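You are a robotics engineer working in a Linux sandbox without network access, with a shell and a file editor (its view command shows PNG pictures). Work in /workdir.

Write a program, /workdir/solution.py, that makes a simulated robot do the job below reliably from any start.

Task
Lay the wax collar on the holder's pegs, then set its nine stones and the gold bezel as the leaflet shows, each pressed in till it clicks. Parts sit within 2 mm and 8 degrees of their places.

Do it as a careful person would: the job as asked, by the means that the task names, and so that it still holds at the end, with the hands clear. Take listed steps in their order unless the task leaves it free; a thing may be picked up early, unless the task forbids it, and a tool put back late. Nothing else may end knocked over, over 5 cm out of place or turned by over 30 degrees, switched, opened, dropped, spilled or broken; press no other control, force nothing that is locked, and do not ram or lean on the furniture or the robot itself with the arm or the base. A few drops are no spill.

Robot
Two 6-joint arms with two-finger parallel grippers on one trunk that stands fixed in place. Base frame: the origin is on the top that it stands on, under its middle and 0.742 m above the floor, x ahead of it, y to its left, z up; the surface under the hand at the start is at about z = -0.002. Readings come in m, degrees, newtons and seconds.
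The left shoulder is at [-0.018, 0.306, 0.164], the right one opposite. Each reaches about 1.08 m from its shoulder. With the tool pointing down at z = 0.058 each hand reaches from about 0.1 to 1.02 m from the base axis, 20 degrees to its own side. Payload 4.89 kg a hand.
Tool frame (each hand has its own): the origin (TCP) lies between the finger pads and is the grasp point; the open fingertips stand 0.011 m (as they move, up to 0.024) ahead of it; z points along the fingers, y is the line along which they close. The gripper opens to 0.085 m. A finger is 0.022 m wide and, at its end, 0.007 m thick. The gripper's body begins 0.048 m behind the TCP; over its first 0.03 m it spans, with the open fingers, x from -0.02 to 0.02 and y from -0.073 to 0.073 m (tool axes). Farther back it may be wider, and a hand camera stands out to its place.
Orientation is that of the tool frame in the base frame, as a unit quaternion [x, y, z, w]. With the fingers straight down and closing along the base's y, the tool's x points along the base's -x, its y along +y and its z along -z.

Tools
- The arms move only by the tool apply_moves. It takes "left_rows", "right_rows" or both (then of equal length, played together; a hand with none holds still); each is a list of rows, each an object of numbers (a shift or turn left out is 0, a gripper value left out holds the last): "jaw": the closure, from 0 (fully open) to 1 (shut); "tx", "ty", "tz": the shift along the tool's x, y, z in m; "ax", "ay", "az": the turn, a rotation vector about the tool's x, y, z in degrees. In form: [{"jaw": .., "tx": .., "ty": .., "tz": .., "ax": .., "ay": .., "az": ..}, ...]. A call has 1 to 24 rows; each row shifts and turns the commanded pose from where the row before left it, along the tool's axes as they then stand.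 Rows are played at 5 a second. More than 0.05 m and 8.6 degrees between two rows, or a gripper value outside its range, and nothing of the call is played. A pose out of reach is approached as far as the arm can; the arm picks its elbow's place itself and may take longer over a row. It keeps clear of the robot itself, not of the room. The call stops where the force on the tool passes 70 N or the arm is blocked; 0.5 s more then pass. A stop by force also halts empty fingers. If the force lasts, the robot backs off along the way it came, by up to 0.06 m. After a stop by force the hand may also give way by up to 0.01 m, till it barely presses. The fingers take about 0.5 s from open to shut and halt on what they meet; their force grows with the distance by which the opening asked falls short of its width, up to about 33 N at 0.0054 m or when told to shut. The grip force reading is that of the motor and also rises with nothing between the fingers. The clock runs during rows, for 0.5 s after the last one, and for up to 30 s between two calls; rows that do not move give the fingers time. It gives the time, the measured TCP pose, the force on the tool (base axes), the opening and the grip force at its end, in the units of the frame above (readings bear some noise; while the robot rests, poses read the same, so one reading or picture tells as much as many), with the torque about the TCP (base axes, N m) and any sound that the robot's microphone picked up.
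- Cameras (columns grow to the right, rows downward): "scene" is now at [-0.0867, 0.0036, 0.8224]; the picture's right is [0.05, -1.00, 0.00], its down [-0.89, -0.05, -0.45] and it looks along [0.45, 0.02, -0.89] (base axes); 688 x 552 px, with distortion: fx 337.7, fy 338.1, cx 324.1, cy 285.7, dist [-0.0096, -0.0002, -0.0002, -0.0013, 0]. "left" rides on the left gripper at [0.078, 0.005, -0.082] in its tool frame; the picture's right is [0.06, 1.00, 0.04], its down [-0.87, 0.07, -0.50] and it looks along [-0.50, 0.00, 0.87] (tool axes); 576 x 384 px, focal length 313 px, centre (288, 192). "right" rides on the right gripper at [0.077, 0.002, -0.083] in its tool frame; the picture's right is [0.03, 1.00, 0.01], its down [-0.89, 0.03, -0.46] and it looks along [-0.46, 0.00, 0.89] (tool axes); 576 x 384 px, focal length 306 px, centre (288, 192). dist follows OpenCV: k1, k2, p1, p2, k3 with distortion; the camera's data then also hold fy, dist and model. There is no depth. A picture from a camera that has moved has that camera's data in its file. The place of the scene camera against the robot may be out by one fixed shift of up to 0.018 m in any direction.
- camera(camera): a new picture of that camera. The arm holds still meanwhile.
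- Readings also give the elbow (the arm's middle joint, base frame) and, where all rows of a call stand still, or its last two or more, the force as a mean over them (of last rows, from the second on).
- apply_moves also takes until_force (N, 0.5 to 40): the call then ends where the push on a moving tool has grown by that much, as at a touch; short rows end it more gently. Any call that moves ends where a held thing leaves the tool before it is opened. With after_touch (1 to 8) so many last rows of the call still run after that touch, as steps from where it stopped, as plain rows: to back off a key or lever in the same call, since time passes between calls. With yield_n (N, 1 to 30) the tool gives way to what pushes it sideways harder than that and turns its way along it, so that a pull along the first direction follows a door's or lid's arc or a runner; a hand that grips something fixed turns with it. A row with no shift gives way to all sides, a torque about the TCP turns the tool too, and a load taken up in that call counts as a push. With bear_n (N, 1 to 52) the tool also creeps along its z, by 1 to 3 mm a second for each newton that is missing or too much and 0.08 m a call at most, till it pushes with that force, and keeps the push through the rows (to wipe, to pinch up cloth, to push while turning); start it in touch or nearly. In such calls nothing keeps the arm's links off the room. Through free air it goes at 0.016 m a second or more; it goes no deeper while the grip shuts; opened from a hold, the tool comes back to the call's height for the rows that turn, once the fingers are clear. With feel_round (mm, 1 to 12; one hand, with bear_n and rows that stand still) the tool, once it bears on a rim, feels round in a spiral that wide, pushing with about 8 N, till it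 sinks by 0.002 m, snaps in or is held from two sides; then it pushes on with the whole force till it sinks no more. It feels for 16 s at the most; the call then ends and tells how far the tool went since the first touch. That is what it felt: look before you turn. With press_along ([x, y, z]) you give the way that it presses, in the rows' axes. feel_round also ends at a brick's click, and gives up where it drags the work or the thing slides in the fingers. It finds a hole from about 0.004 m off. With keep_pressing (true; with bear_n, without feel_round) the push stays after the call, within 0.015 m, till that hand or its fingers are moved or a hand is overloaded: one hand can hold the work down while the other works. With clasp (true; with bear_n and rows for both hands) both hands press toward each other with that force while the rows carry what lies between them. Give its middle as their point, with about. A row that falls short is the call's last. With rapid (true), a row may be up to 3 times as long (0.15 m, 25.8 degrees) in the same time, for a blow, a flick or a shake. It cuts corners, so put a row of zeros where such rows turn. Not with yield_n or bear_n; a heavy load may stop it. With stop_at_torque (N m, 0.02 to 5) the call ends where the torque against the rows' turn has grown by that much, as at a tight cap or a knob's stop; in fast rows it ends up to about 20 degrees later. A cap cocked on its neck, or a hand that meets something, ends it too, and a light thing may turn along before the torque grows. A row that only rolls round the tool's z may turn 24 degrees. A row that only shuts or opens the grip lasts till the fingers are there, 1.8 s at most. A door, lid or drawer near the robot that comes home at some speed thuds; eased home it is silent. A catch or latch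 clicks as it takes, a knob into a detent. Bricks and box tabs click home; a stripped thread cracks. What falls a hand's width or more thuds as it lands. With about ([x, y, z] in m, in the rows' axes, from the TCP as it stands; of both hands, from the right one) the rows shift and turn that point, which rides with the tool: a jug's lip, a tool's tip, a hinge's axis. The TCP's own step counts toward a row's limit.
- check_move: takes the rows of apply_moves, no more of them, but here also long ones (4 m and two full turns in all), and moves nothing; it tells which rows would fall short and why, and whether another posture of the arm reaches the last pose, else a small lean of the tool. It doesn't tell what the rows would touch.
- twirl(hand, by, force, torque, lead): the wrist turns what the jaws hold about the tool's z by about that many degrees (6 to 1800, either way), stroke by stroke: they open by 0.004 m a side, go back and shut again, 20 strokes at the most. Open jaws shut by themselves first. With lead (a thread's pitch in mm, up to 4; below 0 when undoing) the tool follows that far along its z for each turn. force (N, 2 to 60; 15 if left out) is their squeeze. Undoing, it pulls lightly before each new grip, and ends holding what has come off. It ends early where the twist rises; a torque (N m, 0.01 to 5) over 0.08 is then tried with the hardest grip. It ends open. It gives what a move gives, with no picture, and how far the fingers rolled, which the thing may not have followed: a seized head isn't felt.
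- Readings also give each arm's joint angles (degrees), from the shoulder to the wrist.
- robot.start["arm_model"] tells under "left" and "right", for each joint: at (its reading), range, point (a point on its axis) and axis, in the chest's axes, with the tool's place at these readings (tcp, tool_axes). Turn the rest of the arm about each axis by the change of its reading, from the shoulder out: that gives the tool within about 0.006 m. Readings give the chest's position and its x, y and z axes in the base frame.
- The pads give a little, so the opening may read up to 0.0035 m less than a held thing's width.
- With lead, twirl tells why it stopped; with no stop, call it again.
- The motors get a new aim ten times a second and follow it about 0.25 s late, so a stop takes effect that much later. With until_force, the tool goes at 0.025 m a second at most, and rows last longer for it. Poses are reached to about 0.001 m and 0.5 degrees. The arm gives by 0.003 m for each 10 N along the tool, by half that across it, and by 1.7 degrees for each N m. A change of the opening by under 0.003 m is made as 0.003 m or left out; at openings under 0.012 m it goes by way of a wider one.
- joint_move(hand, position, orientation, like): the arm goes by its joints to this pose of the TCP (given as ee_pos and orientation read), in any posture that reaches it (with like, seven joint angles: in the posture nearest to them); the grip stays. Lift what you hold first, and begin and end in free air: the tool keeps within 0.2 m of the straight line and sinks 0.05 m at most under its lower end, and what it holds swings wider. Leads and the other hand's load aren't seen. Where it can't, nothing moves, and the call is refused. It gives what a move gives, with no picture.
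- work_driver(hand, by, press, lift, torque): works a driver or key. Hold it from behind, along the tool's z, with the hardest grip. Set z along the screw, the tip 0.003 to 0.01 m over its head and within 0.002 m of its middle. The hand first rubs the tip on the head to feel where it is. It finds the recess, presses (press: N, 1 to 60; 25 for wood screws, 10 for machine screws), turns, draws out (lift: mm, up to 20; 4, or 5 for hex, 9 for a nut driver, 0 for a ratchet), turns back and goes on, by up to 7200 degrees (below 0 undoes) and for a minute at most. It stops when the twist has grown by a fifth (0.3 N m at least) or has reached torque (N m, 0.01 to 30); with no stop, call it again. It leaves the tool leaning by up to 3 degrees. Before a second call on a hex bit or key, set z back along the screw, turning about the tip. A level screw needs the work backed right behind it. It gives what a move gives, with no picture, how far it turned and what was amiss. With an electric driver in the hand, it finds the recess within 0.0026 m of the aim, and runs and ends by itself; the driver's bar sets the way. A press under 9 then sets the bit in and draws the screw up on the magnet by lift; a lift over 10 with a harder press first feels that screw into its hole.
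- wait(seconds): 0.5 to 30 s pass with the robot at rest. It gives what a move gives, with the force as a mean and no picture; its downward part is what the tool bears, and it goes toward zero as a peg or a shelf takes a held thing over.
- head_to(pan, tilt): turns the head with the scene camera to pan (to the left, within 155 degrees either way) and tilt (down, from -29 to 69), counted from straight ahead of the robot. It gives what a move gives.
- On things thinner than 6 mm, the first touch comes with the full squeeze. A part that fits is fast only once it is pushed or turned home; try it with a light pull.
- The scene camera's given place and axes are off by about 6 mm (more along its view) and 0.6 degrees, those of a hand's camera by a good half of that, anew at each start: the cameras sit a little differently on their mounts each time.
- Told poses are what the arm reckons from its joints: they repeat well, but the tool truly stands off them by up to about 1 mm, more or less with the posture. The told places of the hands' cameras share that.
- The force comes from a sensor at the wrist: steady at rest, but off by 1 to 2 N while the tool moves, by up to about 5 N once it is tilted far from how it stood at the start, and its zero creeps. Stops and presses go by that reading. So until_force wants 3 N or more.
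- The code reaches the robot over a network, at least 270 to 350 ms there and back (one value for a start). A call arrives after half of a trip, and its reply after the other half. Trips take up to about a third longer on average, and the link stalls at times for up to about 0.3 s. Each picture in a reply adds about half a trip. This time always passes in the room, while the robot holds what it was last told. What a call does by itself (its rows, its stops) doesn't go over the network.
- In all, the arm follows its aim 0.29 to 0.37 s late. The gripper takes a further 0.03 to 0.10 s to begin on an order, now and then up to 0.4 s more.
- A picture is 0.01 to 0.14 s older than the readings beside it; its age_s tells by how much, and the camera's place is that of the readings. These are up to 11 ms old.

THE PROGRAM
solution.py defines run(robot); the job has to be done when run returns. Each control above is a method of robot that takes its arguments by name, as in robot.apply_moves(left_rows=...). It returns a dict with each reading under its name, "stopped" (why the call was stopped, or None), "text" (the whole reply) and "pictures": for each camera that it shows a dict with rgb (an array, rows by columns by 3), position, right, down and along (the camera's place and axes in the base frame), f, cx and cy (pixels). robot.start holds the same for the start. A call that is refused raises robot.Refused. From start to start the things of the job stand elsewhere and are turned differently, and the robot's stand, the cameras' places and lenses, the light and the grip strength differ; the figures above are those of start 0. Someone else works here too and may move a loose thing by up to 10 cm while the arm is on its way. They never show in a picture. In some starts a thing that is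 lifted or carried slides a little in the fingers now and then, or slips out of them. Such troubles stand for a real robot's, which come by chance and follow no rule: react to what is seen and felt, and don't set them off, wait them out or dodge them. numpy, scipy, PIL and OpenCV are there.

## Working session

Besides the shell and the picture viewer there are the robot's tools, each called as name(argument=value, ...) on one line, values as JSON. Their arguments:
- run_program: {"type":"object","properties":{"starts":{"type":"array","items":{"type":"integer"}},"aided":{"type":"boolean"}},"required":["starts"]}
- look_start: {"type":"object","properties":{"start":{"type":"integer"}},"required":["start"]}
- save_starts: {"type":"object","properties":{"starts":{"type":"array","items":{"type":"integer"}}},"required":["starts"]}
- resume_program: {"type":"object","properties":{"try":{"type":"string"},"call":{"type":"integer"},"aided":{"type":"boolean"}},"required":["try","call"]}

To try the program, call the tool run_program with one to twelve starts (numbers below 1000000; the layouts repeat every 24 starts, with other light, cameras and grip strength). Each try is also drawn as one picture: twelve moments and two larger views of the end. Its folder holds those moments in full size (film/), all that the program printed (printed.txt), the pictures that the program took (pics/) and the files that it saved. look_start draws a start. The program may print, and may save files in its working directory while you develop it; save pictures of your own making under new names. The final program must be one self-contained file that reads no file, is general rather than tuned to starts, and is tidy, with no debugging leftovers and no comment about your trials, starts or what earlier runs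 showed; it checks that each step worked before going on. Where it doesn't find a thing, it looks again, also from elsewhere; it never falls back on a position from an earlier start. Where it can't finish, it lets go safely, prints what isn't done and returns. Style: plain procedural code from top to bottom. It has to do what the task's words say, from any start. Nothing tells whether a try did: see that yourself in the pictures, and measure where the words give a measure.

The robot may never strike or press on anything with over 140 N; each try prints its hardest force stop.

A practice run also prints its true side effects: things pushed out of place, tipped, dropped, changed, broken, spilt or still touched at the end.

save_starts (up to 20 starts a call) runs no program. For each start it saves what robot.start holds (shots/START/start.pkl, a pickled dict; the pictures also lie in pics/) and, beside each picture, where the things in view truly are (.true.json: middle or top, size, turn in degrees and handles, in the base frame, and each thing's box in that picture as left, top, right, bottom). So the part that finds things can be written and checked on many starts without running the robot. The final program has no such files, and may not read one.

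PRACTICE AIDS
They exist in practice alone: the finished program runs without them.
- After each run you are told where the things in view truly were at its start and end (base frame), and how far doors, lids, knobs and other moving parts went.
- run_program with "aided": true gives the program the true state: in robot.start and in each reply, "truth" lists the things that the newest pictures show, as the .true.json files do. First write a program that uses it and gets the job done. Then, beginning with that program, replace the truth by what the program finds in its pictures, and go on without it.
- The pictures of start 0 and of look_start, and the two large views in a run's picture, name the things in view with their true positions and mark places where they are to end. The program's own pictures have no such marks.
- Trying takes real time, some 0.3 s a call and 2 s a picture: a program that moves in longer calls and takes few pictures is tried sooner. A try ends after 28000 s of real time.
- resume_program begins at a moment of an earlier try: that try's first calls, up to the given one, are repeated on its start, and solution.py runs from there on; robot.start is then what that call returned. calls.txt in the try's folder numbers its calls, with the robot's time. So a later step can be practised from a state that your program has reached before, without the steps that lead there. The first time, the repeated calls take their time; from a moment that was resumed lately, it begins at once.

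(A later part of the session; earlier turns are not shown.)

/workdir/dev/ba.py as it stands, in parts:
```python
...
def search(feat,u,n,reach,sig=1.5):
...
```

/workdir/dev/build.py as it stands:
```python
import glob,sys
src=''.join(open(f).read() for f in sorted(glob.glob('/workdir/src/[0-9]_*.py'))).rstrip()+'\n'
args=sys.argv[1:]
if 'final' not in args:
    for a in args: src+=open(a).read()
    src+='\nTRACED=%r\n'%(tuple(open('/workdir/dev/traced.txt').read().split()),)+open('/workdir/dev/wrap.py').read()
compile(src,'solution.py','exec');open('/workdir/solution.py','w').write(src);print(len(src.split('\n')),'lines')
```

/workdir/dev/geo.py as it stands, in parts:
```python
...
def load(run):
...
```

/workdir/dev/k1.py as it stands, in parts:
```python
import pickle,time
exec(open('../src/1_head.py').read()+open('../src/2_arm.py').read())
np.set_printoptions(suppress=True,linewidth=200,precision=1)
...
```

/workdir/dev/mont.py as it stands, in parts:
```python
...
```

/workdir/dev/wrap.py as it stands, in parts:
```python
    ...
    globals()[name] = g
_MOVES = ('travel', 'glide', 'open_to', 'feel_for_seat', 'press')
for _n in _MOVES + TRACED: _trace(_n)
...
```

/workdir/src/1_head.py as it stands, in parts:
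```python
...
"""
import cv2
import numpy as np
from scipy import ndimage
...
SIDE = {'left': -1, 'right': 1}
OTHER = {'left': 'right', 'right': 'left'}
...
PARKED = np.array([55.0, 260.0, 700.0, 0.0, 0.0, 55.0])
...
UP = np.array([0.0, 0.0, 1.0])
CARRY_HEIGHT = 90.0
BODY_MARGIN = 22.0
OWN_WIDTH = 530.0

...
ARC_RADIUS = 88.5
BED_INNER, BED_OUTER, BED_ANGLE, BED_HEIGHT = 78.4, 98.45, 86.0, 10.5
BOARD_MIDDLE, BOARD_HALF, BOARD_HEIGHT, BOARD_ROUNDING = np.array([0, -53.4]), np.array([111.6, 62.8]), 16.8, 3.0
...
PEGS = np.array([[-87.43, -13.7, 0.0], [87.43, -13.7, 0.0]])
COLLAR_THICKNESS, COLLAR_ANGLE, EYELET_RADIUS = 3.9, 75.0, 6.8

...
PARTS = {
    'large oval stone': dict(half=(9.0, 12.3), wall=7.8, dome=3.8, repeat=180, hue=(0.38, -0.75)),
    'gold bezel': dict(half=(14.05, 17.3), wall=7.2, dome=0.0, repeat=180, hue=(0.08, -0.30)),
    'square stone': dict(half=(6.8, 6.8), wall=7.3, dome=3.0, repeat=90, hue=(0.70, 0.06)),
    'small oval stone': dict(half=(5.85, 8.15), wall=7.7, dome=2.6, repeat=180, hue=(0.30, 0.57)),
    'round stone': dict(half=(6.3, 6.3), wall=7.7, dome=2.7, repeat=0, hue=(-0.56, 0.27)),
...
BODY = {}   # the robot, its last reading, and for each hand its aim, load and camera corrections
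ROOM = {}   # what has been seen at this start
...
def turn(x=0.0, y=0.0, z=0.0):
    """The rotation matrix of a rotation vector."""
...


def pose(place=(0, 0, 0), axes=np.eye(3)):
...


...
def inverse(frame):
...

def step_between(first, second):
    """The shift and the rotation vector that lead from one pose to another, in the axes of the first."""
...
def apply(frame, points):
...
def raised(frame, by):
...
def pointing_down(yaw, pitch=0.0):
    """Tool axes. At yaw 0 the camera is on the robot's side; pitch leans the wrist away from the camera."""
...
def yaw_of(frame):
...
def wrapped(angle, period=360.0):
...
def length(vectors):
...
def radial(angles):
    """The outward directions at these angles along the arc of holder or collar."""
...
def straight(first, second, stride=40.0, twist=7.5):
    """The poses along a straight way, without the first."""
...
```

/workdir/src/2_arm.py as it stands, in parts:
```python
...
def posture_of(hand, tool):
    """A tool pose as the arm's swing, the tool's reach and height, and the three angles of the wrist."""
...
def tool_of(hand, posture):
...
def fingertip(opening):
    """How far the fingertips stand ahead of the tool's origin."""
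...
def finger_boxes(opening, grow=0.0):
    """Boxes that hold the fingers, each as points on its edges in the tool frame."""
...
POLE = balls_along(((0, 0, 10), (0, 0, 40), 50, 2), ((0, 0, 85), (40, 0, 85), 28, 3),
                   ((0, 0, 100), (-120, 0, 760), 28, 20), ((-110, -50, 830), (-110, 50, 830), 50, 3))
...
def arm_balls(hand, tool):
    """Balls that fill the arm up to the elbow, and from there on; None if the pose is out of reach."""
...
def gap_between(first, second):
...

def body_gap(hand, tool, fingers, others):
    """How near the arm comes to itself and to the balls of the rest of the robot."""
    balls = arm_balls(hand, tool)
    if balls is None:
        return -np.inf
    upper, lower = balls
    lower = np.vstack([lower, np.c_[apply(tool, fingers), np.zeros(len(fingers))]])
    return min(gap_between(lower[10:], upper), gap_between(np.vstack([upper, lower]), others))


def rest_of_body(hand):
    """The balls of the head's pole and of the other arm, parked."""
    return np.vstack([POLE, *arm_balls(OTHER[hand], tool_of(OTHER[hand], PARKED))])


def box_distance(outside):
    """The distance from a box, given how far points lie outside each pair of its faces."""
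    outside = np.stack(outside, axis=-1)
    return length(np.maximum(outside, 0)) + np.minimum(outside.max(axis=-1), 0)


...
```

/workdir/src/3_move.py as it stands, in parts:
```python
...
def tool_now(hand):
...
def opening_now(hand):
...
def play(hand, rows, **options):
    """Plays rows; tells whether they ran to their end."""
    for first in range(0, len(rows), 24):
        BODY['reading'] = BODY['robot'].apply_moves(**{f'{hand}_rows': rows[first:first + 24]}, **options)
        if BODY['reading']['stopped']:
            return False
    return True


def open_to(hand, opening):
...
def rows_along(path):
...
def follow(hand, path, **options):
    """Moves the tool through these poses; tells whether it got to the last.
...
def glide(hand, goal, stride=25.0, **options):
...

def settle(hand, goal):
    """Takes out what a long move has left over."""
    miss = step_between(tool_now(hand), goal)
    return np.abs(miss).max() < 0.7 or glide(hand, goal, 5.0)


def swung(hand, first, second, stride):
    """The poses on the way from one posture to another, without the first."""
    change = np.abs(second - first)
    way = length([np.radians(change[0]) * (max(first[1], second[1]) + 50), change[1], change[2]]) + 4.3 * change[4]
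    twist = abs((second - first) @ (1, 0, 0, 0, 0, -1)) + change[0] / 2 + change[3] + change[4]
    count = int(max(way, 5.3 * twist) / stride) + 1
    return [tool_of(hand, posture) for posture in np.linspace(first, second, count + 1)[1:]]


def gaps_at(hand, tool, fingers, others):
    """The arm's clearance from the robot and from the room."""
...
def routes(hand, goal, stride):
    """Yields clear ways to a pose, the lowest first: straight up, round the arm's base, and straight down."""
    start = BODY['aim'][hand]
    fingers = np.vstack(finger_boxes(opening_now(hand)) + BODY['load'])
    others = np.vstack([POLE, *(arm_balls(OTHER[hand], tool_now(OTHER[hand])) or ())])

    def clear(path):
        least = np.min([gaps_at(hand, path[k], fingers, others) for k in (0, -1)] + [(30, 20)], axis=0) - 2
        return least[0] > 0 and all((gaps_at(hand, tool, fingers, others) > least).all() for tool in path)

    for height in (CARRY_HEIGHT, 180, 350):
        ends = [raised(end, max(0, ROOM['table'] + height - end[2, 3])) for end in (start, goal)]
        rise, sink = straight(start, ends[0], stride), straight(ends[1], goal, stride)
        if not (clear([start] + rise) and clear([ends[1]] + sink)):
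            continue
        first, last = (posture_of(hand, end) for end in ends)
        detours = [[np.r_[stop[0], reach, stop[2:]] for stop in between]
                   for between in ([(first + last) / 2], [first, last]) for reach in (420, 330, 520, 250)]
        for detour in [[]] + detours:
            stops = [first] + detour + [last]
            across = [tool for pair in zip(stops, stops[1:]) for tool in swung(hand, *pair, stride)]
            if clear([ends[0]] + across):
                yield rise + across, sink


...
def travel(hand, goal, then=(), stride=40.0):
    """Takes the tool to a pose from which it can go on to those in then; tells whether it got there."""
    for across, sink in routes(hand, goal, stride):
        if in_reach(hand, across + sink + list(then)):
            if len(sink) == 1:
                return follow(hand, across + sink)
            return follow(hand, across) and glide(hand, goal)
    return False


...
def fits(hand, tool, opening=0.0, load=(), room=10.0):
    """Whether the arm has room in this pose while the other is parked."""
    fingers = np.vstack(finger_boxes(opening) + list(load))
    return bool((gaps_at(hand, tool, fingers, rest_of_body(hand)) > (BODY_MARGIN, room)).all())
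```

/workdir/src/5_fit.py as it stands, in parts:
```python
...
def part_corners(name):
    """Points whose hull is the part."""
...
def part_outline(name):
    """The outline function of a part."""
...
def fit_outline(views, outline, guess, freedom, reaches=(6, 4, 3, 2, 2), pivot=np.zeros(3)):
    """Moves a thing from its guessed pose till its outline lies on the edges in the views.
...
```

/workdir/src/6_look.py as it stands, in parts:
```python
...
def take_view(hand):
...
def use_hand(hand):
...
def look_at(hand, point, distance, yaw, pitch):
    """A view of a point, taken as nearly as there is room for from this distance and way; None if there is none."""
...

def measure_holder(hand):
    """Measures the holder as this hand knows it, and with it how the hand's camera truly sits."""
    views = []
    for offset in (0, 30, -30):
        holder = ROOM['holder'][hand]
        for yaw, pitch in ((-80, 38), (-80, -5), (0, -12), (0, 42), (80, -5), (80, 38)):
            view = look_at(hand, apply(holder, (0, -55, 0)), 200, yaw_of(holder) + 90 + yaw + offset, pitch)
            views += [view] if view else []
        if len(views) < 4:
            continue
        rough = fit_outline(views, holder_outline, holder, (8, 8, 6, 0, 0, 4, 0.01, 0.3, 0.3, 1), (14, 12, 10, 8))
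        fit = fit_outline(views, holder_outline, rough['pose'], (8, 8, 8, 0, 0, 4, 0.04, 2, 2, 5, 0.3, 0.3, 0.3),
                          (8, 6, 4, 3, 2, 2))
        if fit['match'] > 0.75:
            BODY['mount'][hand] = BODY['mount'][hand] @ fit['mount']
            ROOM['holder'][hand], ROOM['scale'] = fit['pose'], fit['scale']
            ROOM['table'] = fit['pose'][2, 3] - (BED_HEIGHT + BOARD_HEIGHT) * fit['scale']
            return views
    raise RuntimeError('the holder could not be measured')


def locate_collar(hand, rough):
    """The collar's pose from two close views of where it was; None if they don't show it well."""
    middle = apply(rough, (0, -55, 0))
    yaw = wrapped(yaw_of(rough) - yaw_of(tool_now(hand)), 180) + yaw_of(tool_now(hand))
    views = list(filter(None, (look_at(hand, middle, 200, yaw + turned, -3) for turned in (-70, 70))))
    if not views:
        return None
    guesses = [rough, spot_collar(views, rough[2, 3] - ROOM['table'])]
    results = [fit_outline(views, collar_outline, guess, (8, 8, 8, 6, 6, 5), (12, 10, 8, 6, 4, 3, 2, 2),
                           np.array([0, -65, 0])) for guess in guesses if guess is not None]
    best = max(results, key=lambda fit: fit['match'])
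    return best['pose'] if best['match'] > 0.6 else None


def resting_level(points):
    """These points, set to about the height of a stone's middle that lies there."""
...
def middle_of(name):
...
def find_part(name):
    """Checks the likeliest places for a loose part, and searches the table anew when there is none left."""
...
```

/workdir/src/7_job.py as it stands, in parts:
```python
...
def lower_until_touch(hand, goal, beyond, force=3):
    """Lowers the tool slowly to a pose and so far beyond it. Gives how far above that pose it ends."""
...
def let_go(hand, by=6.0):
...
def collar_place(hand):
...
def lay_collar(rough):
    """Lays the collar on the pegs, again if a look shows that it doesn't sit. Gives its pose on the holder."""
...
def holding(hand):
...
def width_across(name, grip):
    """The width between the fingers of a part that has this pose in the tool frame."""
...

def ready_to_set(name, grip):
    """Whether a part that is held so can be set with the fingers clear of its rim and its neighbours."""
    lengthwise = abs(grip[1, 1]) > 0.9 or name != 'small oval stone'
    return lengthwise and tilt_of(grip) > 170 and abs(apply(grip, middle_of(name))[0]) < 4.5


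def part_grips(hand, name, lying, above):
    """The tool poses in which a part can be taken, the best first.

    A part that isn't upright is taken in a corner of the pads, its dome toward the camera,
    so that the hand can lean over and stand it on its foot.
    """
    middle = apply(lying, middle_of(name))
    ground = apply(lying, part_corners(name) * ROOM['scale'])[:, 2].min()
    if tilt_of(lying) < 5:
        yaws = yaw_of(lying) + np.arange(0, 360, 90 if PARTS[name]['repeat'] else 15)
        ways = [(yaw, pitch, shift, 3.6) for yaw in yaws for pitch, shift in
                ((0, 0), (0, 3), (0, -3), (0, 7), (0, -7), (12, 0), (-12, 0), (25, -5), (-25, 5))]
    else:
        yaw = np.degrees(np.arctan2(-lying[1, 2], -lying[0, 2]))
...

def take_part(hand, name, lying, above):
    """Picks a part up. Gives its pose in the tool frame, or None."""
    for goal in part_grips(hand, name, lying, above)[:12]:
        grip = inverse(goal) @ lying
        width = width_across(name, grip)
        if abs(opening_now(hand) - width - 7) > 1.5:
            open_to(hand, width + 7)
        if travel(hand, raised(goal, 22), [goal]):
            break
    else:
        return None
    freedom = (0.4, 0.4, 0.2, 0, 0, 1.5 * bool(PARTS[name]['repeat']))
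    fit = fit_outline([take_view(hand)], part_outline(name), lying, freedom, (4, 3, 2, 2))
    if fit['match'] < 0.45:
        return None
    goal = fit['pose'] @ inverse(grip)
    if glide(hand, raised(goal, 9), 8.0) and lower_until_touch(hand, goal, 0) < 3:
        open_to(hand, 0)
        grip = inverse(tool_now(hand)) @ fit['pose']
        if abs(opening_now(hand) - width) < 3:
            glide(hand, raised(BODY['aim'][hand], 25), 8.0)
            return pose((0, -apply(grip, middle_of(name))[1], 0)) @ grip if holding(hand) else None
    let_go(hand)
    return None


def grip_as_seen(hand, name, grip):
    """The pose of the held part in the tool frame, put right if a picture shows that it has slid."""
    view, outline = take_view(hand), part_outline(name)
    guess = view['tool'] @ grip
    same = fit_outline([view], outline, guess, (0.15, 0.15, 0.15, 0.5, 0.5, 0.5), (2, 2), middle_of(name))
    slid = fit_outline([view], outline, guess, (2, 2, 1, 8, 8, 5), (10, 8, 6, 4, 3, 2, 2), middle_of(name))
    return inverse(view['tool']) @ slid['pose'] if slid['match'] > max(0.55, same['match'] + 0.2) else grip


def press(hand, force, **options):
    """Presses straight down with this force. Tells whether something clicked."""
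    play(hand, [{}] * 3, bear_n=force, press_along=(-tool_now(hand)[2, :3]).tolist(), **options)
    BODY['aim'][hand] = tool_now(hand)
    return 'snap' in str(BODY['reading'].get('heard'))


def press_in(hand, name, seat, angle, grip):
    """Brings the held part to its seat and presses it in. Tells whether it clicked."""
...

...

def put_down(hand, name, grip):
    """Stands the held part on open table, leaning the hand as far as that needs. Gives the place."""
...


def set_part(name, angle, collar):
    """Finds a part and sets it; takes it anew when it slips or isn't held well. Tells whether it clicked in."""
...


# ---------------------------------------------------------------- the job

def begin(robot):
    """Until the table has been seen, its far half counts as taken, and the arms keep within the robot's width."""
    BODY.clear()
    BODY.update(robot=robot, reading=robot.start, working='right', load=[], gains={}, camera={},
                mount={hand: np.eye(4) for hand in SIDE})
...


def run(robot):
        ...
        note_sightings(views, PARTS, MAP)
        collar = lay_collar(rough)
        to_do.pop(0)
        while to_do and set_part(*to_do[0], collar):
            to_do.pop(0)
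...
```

View /workdir/view/a.png

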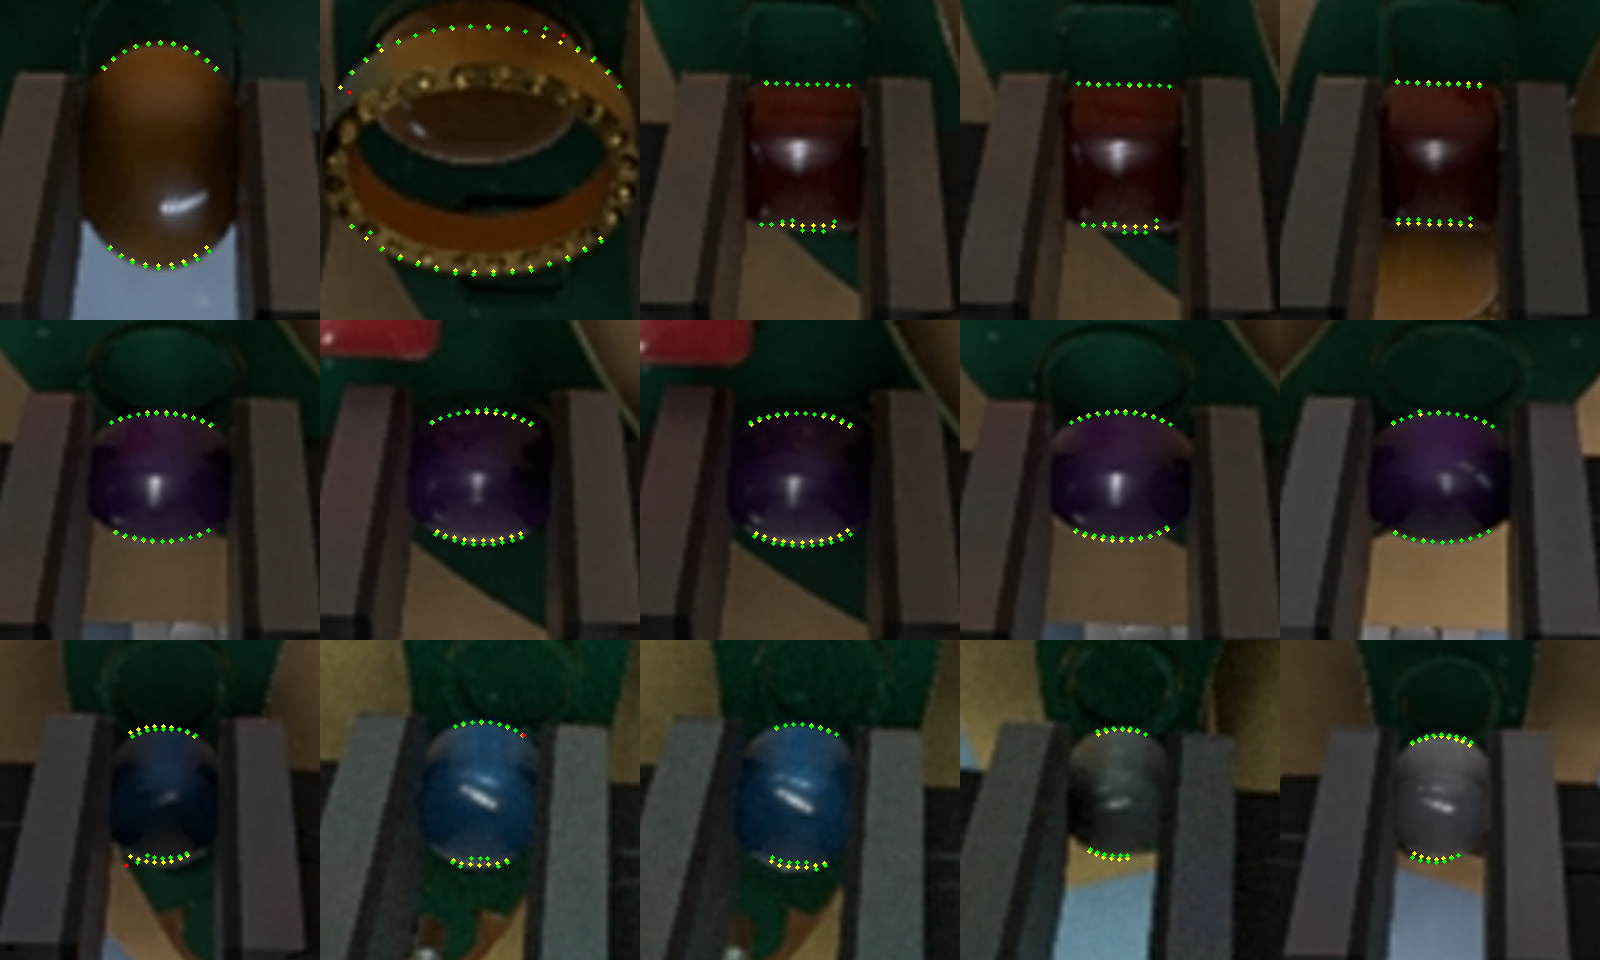

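```bash
cd /workdir/dev; cat > x1.py <<'E'
def run(robot):
    import pickle
    begin(robot)
    rng = np.random.default_rng(int(abs(tool_now('left')[0,3])*100)); out = []
    for h in ('right','left'):
        use_hand(h); open_to(h, 20); travel(h, pose((260, 0, 130), pointing_down(0)))
        f = np.vstack(finger_boxes(20)); o = rest_of_body(h); n = 0
        while n < 90:
            T = pose((rng.uniform(-40, 400), rng.uniform(-520, 520), 22), pointing_down(rng.uniform(-180, 180), rng.choice([0, 0, 0, -25, 25])))
            if not -25 < body_gap(h, T, f, o) < 55: continue
            U = raised(T, 110); a, b = posture_of(h, BODY['aim'][h]), posture_of(h, U)
            m = b.copy(); m[1] = np.clip(m[1], 330, 2000)
            path = swung(h, a, m, 70) + swung(h, m, b, 70) + straight(U, T, 25)
            if len(path) > 24: continue
            g = [body_gap(h, t, f, o) for t in path]
            if min(g[:-6]) < g[-1] - 3: continue
            r = robot.check_move(**{h + '_rows': rows_along([BODY['aim'][h]] + path)})
            out.append((h, path, g, r['text'], tool_now(OTHER[h]))); n += 1
    pickle.dump(out, open('reach.pkl', 'wb'))
E
python build.py x1.py
```

```text
1356 lines
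```

run_program(starts=[0,1], aided=true)

```text
start 0: the program ran to its end; ended at 91 s after 192 calls; force stops 0; side effects: none; picture: runs/023_start0/film.png
truly, at the start (base frame, m): wax collar model middle [0.194, 0.22, 0.015], turned -87.0 degrees; large oval stone middle [0.338, -0.301, 0.01], turned 32.0 degrees; square stone middle [0.198, -0.231, 0.003], turned -154.0 degrees; square stone middle [0.449, -0.284, 0.003], turned -54.0 degrees; small oval stone middle [0.209, -0.11, 0.003], turned 107.0 degrees; small oval stone middle [0.128, -0.207, 0.003], turned -35.0 degrees; round stone middle [0.421, -0.243, 0.003], turned -153.0 degrees; small round stone middle [0.429, -0.12, 0.003], turned -3.0 degrees; beaded bezel middle [0.564, -0.302, 0.002], turned 96.0 degrees; leaflet middle [0.527, 0.138, 0.13], turned -97.0 degrees; shellac jar middle [0.619, -0.39, 0.049], turned -99.0 degrees; stone sorting board middle [0.318, -0.275, 0.001], turned -84.0 degrees
truly, at the end (base frame, m): wax collar model middle [0.194, 0.22, 0.015], turned -87.0 degrees; large oval stone middle [0.338, -0.301, 0.01], turned 32.0 degrees; square stone middle [0.198, -0.231, 0.003], turned -154.0 degrees; square stone middle [0.449, -0.284, 0.003], turned -54.0 degrees; small oval stone middle [0.209, -0.11, 0.003], turned 107.0 degrees; small oval stone middle [0.128, -0.207, 0.003], turned -35.0 degrees; round stone middle [0.178, -0.296, 0.003], turned 28.0 degrees; round stone middle [0.421, -0.243, 0.003], turned -153.0 degrees; small round stone middle [0.429, -0.12, 0.003], turned -3.0 degrees; beaded bezel middle [0.564, -0.302, 0.002], turned 96.0 degrees; model rest middle [0.191, 0.224, 0.005], turned -101.0 degrees; leaflet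 middle [0.527, 0.138, 0.13], turned -97.0 degrees; stone sorting board middle [0.318, -0.275, 0.001], turned -84.0 degrees
calls 193 pictures 0 snaps 0 clock 59.9 cpu 5

start 1: the program ran to its end; ended at 97 s after 192 calls; force stops 0; side effects: none; picture: runs/023_start1/film.png
truly, at the start (base frame, m): wax collar model middle [0.23, 0.419, 0.015], turned -44.0 degrees; large oval stone middle [0.338, -0.035, 0.003], turned 125.0 degrees; square stone middle [0.362, -0.231, 0.008], turned 180.0 degrees; small oval stone middle [0.429, -0.288, 0.003], turned 123.0 degrees; round stone middle [0.32, -0.124, 0.008], turned -19.0 degrees; round stone middle [0.419, -0.016, 0.003], turned -154.0 degrees; small round stone middle [0.403, -0.119, 0.003], turned 135.0 degrees; beaded bezel middle [0.403, -0.355, 0.001], turned -123.0 degrees; leaflet middle [0.571, 0.193, 0.141], turned -85.0 degrees; shellac jar middle [0.674, -0.338, 0.049], turned -64.0 degrees; stone sorting board middle [0.301, -0.171, 0.0], turned -91.0 degrees
truly, at the end (base frame, m): wax collar model middle [0.23, 0.419, 0.015], turned -44.0 degrees; large oval stone middle [0.338, -0.035, 0.003], turned 125.0 degrees; square stone middle [0.362, -0.231, 0.008], turned 180.0 degrees; square stone middle [0.258, 0.282, 0.003], turned -4.0 degrees; small oval stone middle [0.429, -0.288, 0.003], turned 123.0 degrees; round stone middle [0.32, -0.124, 0.008], turned -19.0 degrees; round stone middle [0.419, -0.016, 0.003], turned -154.0 degrees; small round stone middle [0.403, -0.119, 0.003], turned 135.0 degrees; small round stone middle [0.16, 0.08, 0.003], turned -103.0 degrees; beaded bezel middle [0.403, -0.355, 0.001], turned -123.0 degrees; stone sorting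 board middle [0.301, -0.171, 0.0], turned -91.0 degrees; leaflet middle [0.571, 0.193, 0.141], turned -85.0 degrees; model rest middle [0.226, 0.426, 0.004], turned -67.0 degrees
calls 193 pictures 0 snaps 0 clock 63.2 cpu 5
```

```bash
cd /workdir/dev; cat > r1.py <<'E'
from lib import *
import re
R=[]
for s in (0,1): R+=pickle.load(open(f'../runs/023_start{s}/reach.pkl','rb'))
f=np.vstack(finger_boxes(20))
UN=['base']*5+['shoulder']*4+['upper']*11+['elbow']*4;LN=['fore']*10+['w1']*5+['w2']*4+['w3']*3+['hand']*3+['cam']*2+['finger']*len(f)
ON=['polefoot']*2+['pole2']*3+['pole']*20+['head']*3+['o_'+x for x in UN+LN[:27]]
def pairs(h,T):
    u,l=arm_balls(h,T);l=np.vstack([l,np.c_[apply(T,f),np.zeros(len(f))]]);o=rest_of_body(h);out=[]
    for a,an,b,bn in ((l[10:],LN[10:],u,UN),(np.vstack([u,l]),UN+LN,o,ON)):
        d=length(a[:,None,:3]-b[:,:3])-a[:,3:]-b[:,3];i,j=np.unravel_index(d.argmin(),d.shape);out.append((round(d.min()),an[i]+'-'+bn[j]))
    return min(out)
if __name__=='__main__':
    ok={};bad=[]
    for h,path,g,text,_ in R:
        if 'fall short' not in text:
            d,n=pairs(h,path[-1]);ok.setdefault(n,[]).append(d)
        else:
            m=re.search(r'\(row (\d+): (.*?); short by (\S+) m',text);k=int(m[1])-1
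            bad.append((pairs(h,path[k])[::-1],pairs(h,path[k-1])[0],h,m[2][-22:],m[3],posture_of(h,path[k]).round().astype(int).tolist()))
    for n in ok: print(n,sorted(ok[n])[:12])
    by={}
    for b in bad: by.setdefault(b[0][0],[]).append(b)
    for n in by:
        print(n,len(by[n]))
        for b in sorted(by[n],reverse=True)[:5]: print('   ',b[0][1],*b[1:])
    for z in (25,46): T=pose((198.4,-231,z),pointing_down(-63.4));print(pairs('right',T),posture_of('right',T))
E
python r1.py
```

```text
cam-pole [-14, -12, -6]
w1-pole [-17, -11, -8, -5, 4, 8, 16, 16, 16, 20, 20, 20]
finger-pole2 [-23, -19, -17, -15, -15, -10, -10, -9, -2, 0, 3, 5]
finger-polefoot [1, 11, 13, 25, 25, 26, 27, 29, 32, 36, 42, 43]
cam-pole2 [-25, -21, -19, -14, -11, -10, -9, -4, -4, 7, 10, 12]
elbow-pole [13, 13, 16, 19, 20, 20, 21, 22, 23, 23, 24, 25]
cam-o_base [26, 28, 28, 32, 40, 44, 46, 47]
w2-pole [-11, 3, 10, 14, 35]
w1-upper [46, 49, 51, 51, 51, 51, 51, 51, 52, 53, 54, 55]
cam-shoulder [26, 41, 43, 47, 51]
hand-pole2 [-8, -7, 0, 5, 10, 18, 22, 39, 40]
finger-o_base [20, 27, 36, 37, 38, 40, 49, 51]
cam-o_shoulder [26, 27, 33, 45, 52]
upper-pole [47]
cam-polefoot [-14]
w1-upper 31
    50 65 left  meet the robot's body 0.004 [-32, 213, 22, 0, 0, -168]
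    49 64 right  meet the robot's body 0.004 [-52, 211, 22, 0, 0, 61]
    49 64 left  meet the robot's body 0.006 [-33, 212, 22, 0, 0, -118]
    48 62 right  meet the robot's body 0.007 [-19, 188, 22, 8, 24, -108]
    48 57 left  meet the robot's body 0.006 [50, 328, 44, -25, -5, 11]
w1-pole 13
    1 11 left  meet the robot's body 0.023 [82, 656, 132, -24, -7, 14]
    -3 5 right  meet the robot's body 0.036 [83, 654, 132, -23, -10, 22]
    -3 4 right  meet the robot's body 0.012 [83, 563, 132, 0, 0, -106]
    -3 1 right  meet the robot's body 0.008 [81, 552, 110, 0, 0, -78]
    -6 1 right  meet the robot's body 0.042 [84, 649, 132, -22, -12, 27]
elbow-pole 17
    20 22 left  meet the robot's body 0.023 [71, 794, 22, 0, 0, -139]
    14 27 right  meet the robot's body 0.006 [70, 866, 132, 3, -25, -83]
    12 12 right  meet the robot's body 0.011 [71, 766, 88, 22, -12, -26]
    11 12 left  meet the robot's body 0.022 [71, 836, 22, 0, 0, 25]
    10 24 left  meet the robot's body 0.007 [71, 883, 132, -3, -25, -97]
w2-o_upper 2
    12 13 right uld meet the other arm 0.008 [81, 682, 44, 4, -25, -81]
    11 17 left uld meet the other arm 0.023 [91, 619, 132, 13, -20, -49]
cam-o_shoulder 2
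    1 13 right uld meet the other arm 0.018 [80, 630, 110, 0, 0, 161]
    -1 39 right uld meet the other arm 0.019 [76, 680, 132, 0, 0, 135]
finger-shoulder 3
    23 81 left  meet the robot's body 0.004 [52, 96, 132, 25, -5, 170]
    21 15 left  meet the robot's body 0.018 [-58, 124, 88, 16, 19, -131]
    12 67 right  meet the robot's body 0.007 [-54, 98, 132, 24, 9, 19]
hand-o_shoulder 4
    34 64 left uld meet the other arm 0.005 [76, 703, 132, 0, 0, -55]
    29 58 right uld meet the other arm 0.013 [81, 668, 132, 0, 0, -50]
    17 49 left uld meet the other arm 0.025 [77, 729, 132, 0, 0, -56]
    11 39 right uld meet the other arm 0.033 [77, 730, 132, 0, 0, -43]
hand-pole2 2
    -18 -15 right  meet the robot's body 0.022 [80, 374, 22, -6, -24, 75]
    -23 -10 left  meet the robot's body 0.008 [69, 399, 22, 0, 0, 109]
cam-shoulder 4
    20 14 left  meet the robot's body 0.019 [-36, 121, 88, 18, -18, -44]
    6 14 right  meet the robot's body 0.014 [35, 124, 66, 25, -4, -8]
    6 13 right  meet the robot's body 0.011 [8, 120, 66, 24, 8, 17]
    -4 10 left  meet the robot's body 0.019 [38, 101, 88, 24, -6, -13]
finger-o_shoulder 7
    25 55 right uld meet the other arm 0.007 [75, 718, 132, 0, 0, -33]
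    23 42 left uld meet the other arm 0.015 [82, 652, 132, 0, 0, -21]
    5 38 left uld meet the other arm 0.026 [76, 731, 132, 0, 0, -31]
    -1 38 right uld meet the other arm 0.008 [77, 656, 132, 24, 6, 12]
    -5 41 right uld meet the other arm 0.016 [72, 763, 132, -23, 10, 157]
finger-pole2 4
    -15 -13 right  meet the robot's body 0.007 [67, 355, 22, 0, 0, -132]
    -15 -14 left  meet the robot's body 0.011 [58, 269, 44, 14, 21, 54]
    -20 -11 left  meet the robot's body 0.015 [64, 440, 22, -1, 25, 91]
    -20 -18 right  meet the robot's body 0.015 [67, 365, 44, -25, 1, -2]
cam-pole2 2
    43 52 right  meet the robot's body 0.004 [54, 213, 22, 0, 0, 125]
    -22 -12 right  meet the robot's body 0.01 [70, 345, 22, 0, 0, 140]
finger-o_base 11
    29 29 left  meet the robot's body 0.005 [70, 794, 22, -25, 0, 0]
    28 54 left uld meet the other arm 0.004 [80, 725, 132, 3, -25, -84]
    6 36 left uld meet the other arm 0.004 [69, 778, 132, -22, 12, -28]
    2 26 left uld meet the other arm 0.01 [70, 841, 132, -24, 9, 161]
    0 16 left uld meet the other arm 0.005 [68, 859, 132, -7, 22, -62]
cam-o_base 3
    5 35 left uld meet the other arm 0.018 [74, 714, 132, 0, 0, 155]
    1 13 left uld meet the other arm 0.011 [72, 768, 110, 0, 0, 138]
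    0 32 left uld meet the other arm 0.015 [75, 886, 132, -20, -16, 38]
hand-pole 1
    -7 -1 left  meet the robot's body 0.015 [76, 348, 132, 0, 0, -48]
finger-polefoot 6
    -14 -4 left  meet the robot's body 0.007 [60, 347, 22, -23, 10, 157]
    -17 -13 right  meet the robot's body 0.012 [76, 483, 22, 0, 0, -84]
    -19 -10 right  meet the robot's body 0.018 [70, 312, 22, 0, 0, -149]
    -20 -11 left  meet the robot's body 0.021 [65, 444, 22, 0, 25, -89]
    -20 -14 left  meet the robot's body 0.021 [73, 461, 22, 0, 0, 136]
cam-o_upper 3
    -4 39 right uld meet the other arm 0.031 [81, 625, 132, 0, 0, 124]
    -15 37 left uld meet the other arm 0.036 [78, 714, 132, 0, 0, 90]
    -18 15 left uld meet the other arm 0.061 [86, 621, 132, 0, 0, 157]
w3-o_shoulder 1
    15 25 left uld meet the other arm 0.019 [79, 647, 22, 20, -16, -38]
hand-o_base 2
    29 57 right uld meet the other arm 0.003 [73, 764, 132, 0, 0, -78]
    27 46 right uld meet the other arm 0.003 [73, 792, 132, 0, 0, -99]
w2-pole 1
    -16 -15 right  meet the robot's body 0.025 [77, 429, 44, -8, -24, -110]
cam-pole 1
    -15 -15 left  meet the robot's body 0.007 [74, 451, 66, 24, 8, 17]
(38, 'w1-upper') [ 18.89 192.14  25.     0.    -0.    82.29]
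(54, 'w1-upper') [ 18.89 192.14  46.     0.    -0.    82.29]
```

```bash
cd /workdir/src; python - <<'E'
def sub(p,*pairs):
    s=open(p).read()
    for a,b in pairs:
        assert s.count(a)==1,(p,a,s.count(a));s=s.replace(a,b)
    open(p,'w').write(s)
def between(p,a,b,new):
    s=open(p).read();i=s.index(a);j=s.index(b,i) if b else len(s);open(p,'w').write(s[:i]+new+s[j:])
import inspect
open('../dev/ed.py','w').write('''import os;os.chdir('/workdir/src')
def sub(p,*pairs):
    s=open(p).read()
    for a,b in pairs:
        assert s.count(a)==1,(p,a,s.count(a));s=s.replace(a,b)
    open(p,'w').write(s)
def between(p,a,b,new):
    s=open(p).read();i=s.index(a);j=s.index(b,i) if b else len(s);open(p,'w').write(s[:i]+new+s[j:])
''')
between('2_arm.py','def body_gap','def box_distance','''def body_gap(hand, tool, fingers, others):
    """How much farther than the robot demands the arm keeps from itself and from the rest of the robot."""
    balls = arm_balls(hand, tool)
    if balls is None:
        return -np.inf
    upper, lower = balls
    lower = np.vstack([lower, np.c_[apply(tool, fingers), np.zeros(len(fingers))]])
    return min(gap_between(lower[10:15], upper) - 55, gap_between(lower[15:], upper) - 24,
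               gap_between(np.vstack([upper, lower]), others))


def rest_of_body(hand, other_tool):
    """The balls of the head's pole and of the other arm, with the room that the robot keeps round them."""
    arm = np.vstack(arm_balls(OTHER[hand], other_tool) or [POLE[:0]])
    return np.vstack([POLE[:5] - (0, 0, 0, 3), POLE[5:] + (0, 0, 0, 18), arm + (0, 0, 0, 36)])


''')
sub('1_head.py',("BODY_MARGIN = 22.0\n",""))
sub('3_move.py',
("""    others = np.vstack([POLE, *(arm_balls(OTHER[hand], tool_now(OTHER[hand])) or ())])
""","""    others = rest_of_body(hand, tool_now(OTHER[hand]))
"""),
("[(30, 20)], axis=0) - 2\n        return least[0] > 0 and","[(8, 20)], axis=0) - 2\n        return least[0] > -40 and"),
("""    return bool((gaps_at(hand, tool, fingers, rest_of_body(hand)) > (BODY_MARGIN, room)).all())""",
"""    others = rest_of_body(hand, tool_of(OTHER[hand], PARKED))
    return bool((gaps_at(hand, tool, fingers, others) > (0, room)).all())"""),
("""        if BODY['reading']['stopped']:
""","""        BODY['sounds'] += [sound for sound in ('snap', 'pop') if sound in str(BODY['reading'].get('heard'))]
        if BODY['reading']['stopped']:
"""),
("    for across, sink in routes(hand, goal, stride):\n","    for across, sink in islice(routes(hand, goal, stride), 4):\n"))
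between('3_move.py','def settle','def swung','')
sub('1_head.py',('import cv2\n','from itertools import islice\n\nimport cv2\n'))
between('6_look.py','def measure_holder','def locate_collar','''def measure_holder(hand):
    """Measures the holder as this hand knows it, and with it its size and how the hand's camera truly sits."""
    views = []
    for offset in (0, 30, -30):
        holder = ROOM['holder'][hand]
        for along, distance, yaw, pitch in ((-70, 175, -80, 35), (70, 170, -80, -5), (0, 200, -60, 42),
                                            (0, 270, 0, -12), (-70, 170, 80, -5), (70, 175, 80, 35)):
            view = look_at(hand, apply(holder, (along, -55, 0)), distance, yaw_of(holder) + 90 + yaw + offset, pitch)
            views += [view] if view else []
        if len(views) < 5:
            continue
        fit = fit_outline(views, holder_outline, holder, (8, 8, 8, 0, 0, 4, 0.04, 2, 2, 6, 0.4, 0.4, 0.4),
                          (16, 14, 12, 10, 8, 6, 4, 3, 2, 2, 2))
        if fit['match'] > 0.75:
            BODY['mount'][hand] = BODY['mount'][hand] @ fit['mount']
            ROOM['holder'][hand], ROOM['scale'] = fit['pose'], fit['scale']
            ROOM['table'] = fit['pose'][2, 3] - (BED_HEIGHT + BOARD_HEIGHT) * fit['scale']
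            return views
    raise RuntimeError('the holder could not be measured')


''')
sub('7_job.py',("ways = [(yaw, pitch, shift, 3.6) for","ways = [(yaw, pitch, shift, RIM_HEIGHT + 1.2) for"),
("load=[], gains={}, camera={},","load=[], sounds=[], gains={}, camera={},"))
sub('1_head.py',("COLLAR_THICKNESS, COLLAR_ANGLE, EYELET_RADIUS = 3.9, 75.0, 6.8","COLLAR_THICKNESS, COLLAR_ANGLE, EYELET_RADIUS, RIM_HEIGHT = 3.9, 75.0, 6.8, 3.3"))
between('7_job.py','def take_part','def put_down','''def take_part(hand, name, lying, above):
    """Picks a part up, after feeling with the open fingers how high it lies. Gives its pose in the tool, or None."""
    for goal in part_grips(hand, name, lying, above)[:12]:
        grip = inverse(goal) @ lying
        width = width_across(name, grip)
        if abs(opening_now(hand) - width - 7) > 1.5:
            open_to(hand, width + 7)
        if travel(hand, raised(goal, 22), [raised(goal, -5)]):
            break
    else:
        return None
    freedom = (0.4, 0.4, 0.2, 0, 0, 1.5 * bool(PARTS[name]['repeat']))
    fit = fit_outline([take_view(hand)], part_outline(name), lying, freedom, (4, 3, 2, 2))
    if fit['match'] < 0.45:
        return None
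    lying, goal = fit['pose'], fit['pose'] @ inverse(grip)
    if glide(hand, raised(goal, 9), 8.0) and lower_until_touch(hand, goal, 8) < 2:
        soles = apply(tool_now(hand), [(x, 0, fingertip(opening_now(hand))) for x in (-11, 11)])
        error = soles[:, 2].min() - lowest_of(name, lying)
        lying = raised(lying, error * (abs(error) < 2))
        glide(hand, lying @ inverse(grip), 5.0)
        open_to(hand, 0)
        grip = inverse(tool_now(hand)) @ lying
        if abs(opening_now(hand) - width) < 3:
            glide(hand, raised(BODY['aim'][hand], 25), 8.0)
            return pose((0, -apply(grip, middle_of(name))[1], 0)) @ grip if holding(hand) else None
    let_go(hand)
    return None


def grip_as_seen(hand, name, grip):
    """The pose of the held part in the tool frame, put right if a picture shows that it has slid."""
    view = take_view(hand)
    fit = fit_outline([view], part_outline(name), view['tool'] @ grip, (2, 2), (10, 8, 6, 4, 3, 2, 2))
    slide = (inverse(view['tool']) @ fit['pose'] - grip)[0, 3]
    return pose((slide, 0, 0)) @ grip if fit['match'] > 0.45 and abs(slide) > 1.0 else grip


def clicked():
    """Whether a click was heard, and nothing has come out again since."""
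    return BODY['sounds'][-1:] == ['snap']


def push(hand, force):
    """Presses down with about this force from where the tool bears, and eases off. Tells whether it clicked.

    The arm gives under the load, upward and a little outward, so it is aimed that much the other way.
    """
    tool = tool_now(hand)
    outward = turn(z=SIDE[hand] * posture_of(hand, tool)[0])[:, 0]
    pressed, eased = (pose(-newtons * (0.36 * UP + 0.055 * outward)) @ tool for newtons in (force, 7))
    follow(hand, straight(BODY['aim'][hand], pressed, 2.0) + [pressed] * 4 + straight(pressed, eased, 3.0))
    BODY['aim'][hand] = tool_now(hand) if BODY['reading']['stopped'] else eased
    return clicked()


def feel_for_seat(hand, radius):
    play(hand, [{}] * 3, bear_n=20, feel_round=radius, press_along=(-tool_now(hand)[2, :3]).tolist())
    BODY['aim'][hand] = tool_now(hand)


def put_in_seat(hand, name, seat, angle, grip):
    """Brings the held part to its seat and presses it in. Tells whether it clicked or at least sank in."""
    repeat = PARTS[name]['repeat']
    across = (0 if repeat else angle) - yaw_of(inverse(grip))
    turns = np.arange(0, 360, repeat) if repeat else across + np.array([0, 180, 25, -25, 205, 155])
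    seats = [seat @ pose(axes=turn(z=yaw)) for yaw in turns]

    def effort(way):
        roll = posture_of(hand, way[1] @ inverse(grip))[5] - posture_of(hand, tool_now(hand))[5]
        return abs(wrapped(way[0] - across, 180)) + abs(roll) / 20

    def sunk():
        return tool_now(hand)[2, 3] - goal[2, 3] < RIM_HEIGHT - 0.9

    for _, seat in sorted(zip(turns, seats), key=effort):
        goal = seat @ inverse(grip)
        if fits(hand, raised(goal, 12), opening_now(hand) + 6, room=8):
            if any(holding(hand) and travel(hand, raised(goal, 18), [goal], 30.0) for _ in range(2)):
                break
    else:
        return False
    BODY['sounds'].append('start')
    for radius in (3, 4, 5):
        grip = grip_as_seen(hand, name, grip)
        goal = seat @ inverse(grip)
        if not (holding(hand) and ready_to_set(name, grip) and glide(hand, raised(goal, 7), 8.0)):
            return False
        height = lower_until_touch(hand, goal, 3)
        if holding(hand) and height < 6 and not sunk():
            feel_for_seat(hand, radius)
        if holding(hand) and sunk() and not clicked():
            any(push(hand, force) for force in (24, 34))
        if clicked() or holding(hand) and sunk():
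            return True
        glide(hand, raised(goal, 18), 5.0)
    return False


def press_home(hand, name, seat, angle):
    """Presses with the fingertips on a part that lies in its seat. Tells whether it clicks or is all the way in."""
    part = PARTS[name]
    opening = 0 if part['dome'] else (2 * part['half'][1] - 7) * ROOM['scale']
    open_to(hand, opening)
    top = seat[:3, 3] + ((part['wall'] + part['dome']) * ROOM['scale'] + fingertip(opening)) * UP
    goals = [pose(top, pointing_down(yaw_of(seat) + angle + yaw)) for yaw in (0, 180)]
    for goal in sorted(goals, key=lambda goal: length(step_between(tool_now(hand), goal)[3:])):
        if travel(hand, raised(goal, 9), [goal]):
            BODY['sounds'].append('start')
            if lower_until_touch(hand, goal, 3) < RIM_HEIGHT - 0.3:
                any(push(hand, force) for force in (34, 52))
            height = tool_now(hand)[2, 3] - goal[2, 3]
            glide(hand, raised(goal, 25), 8.0)
            return clicked() or abs(height) < 0.9
    return False


''')
between('7_job.py','def set_part','# ---------------------------------------------------------------- the job','''def seat_of(hand, angle):
    return collar_place(hand) @ ROOM['collar'] @ pose(ARC_RADIUS * ROOM['scale'] * radial(angle))


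def set_part(name, angle):
    """Finds a part and sets it; takes it anew when it slips or isn't held well. Tells whether it is in."""
    for _ in range(10):
        found = find_part(name)
        if found is None:
            return False
        hand, lying, above = found
        seat = seat_of(hand, angle)
        grip = take_part(hand, name, lying, above)
        if grip is None:
            place = apply(lying, middle_of(name))
        elif ready_to_set(name, grip) and put_in_seat(hand, name, seat, angle, grip):
            let_go(hand, 5.0)
            place = apply(seat, middle_of(name))
            if clicked() or press_home(hand, name, seat, angle):
                ROOM['ruled out'][name].append(place)
                return True
        else:
            place = put_down(hand, name, grip) if holding(hand) else resting_level(tool_now(hand)[:3, 3])
        ROOM['sightings'][name].append((9.0, place))
    return False


''')
sub('7_job.py',("        collar = lay_collar(rough)\n","        ROOM['collar'] = lay_collar(rough)\n"),("set_part(*to_do[0], collar)","set_part(*to_do[0])"),
("    ground = apply(lying, part_corners(name) * ROOM['scale'])[:, 2].min()\n","    ground = lowest_of(name, lying)\n"),
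("def ready_to_set",'''def lowest_of(name, lying):
    return apply(lying, part_corners(name) * ROOM['scale'])[:, 2].min()


def ready_to_set'''))
E
cd ../dev; sed -i 's/press_in/put_in_seat press_home/' traced.txt; sed -i "s/'feel_for_seat', 'press')/'feel_for_seat', 'push')/" wrap.py
cat > x2.py <<'E'
_set_part = set_part
def set_part(name, angle):
    ok = _set_part(name, angle)
    if ok and angle >= 0: press_home(BODY['working'], name, seat_of(BODY['working'], angle), angle)
    return ok
E
python build.py x2.py
```

```text
1392 lines
```

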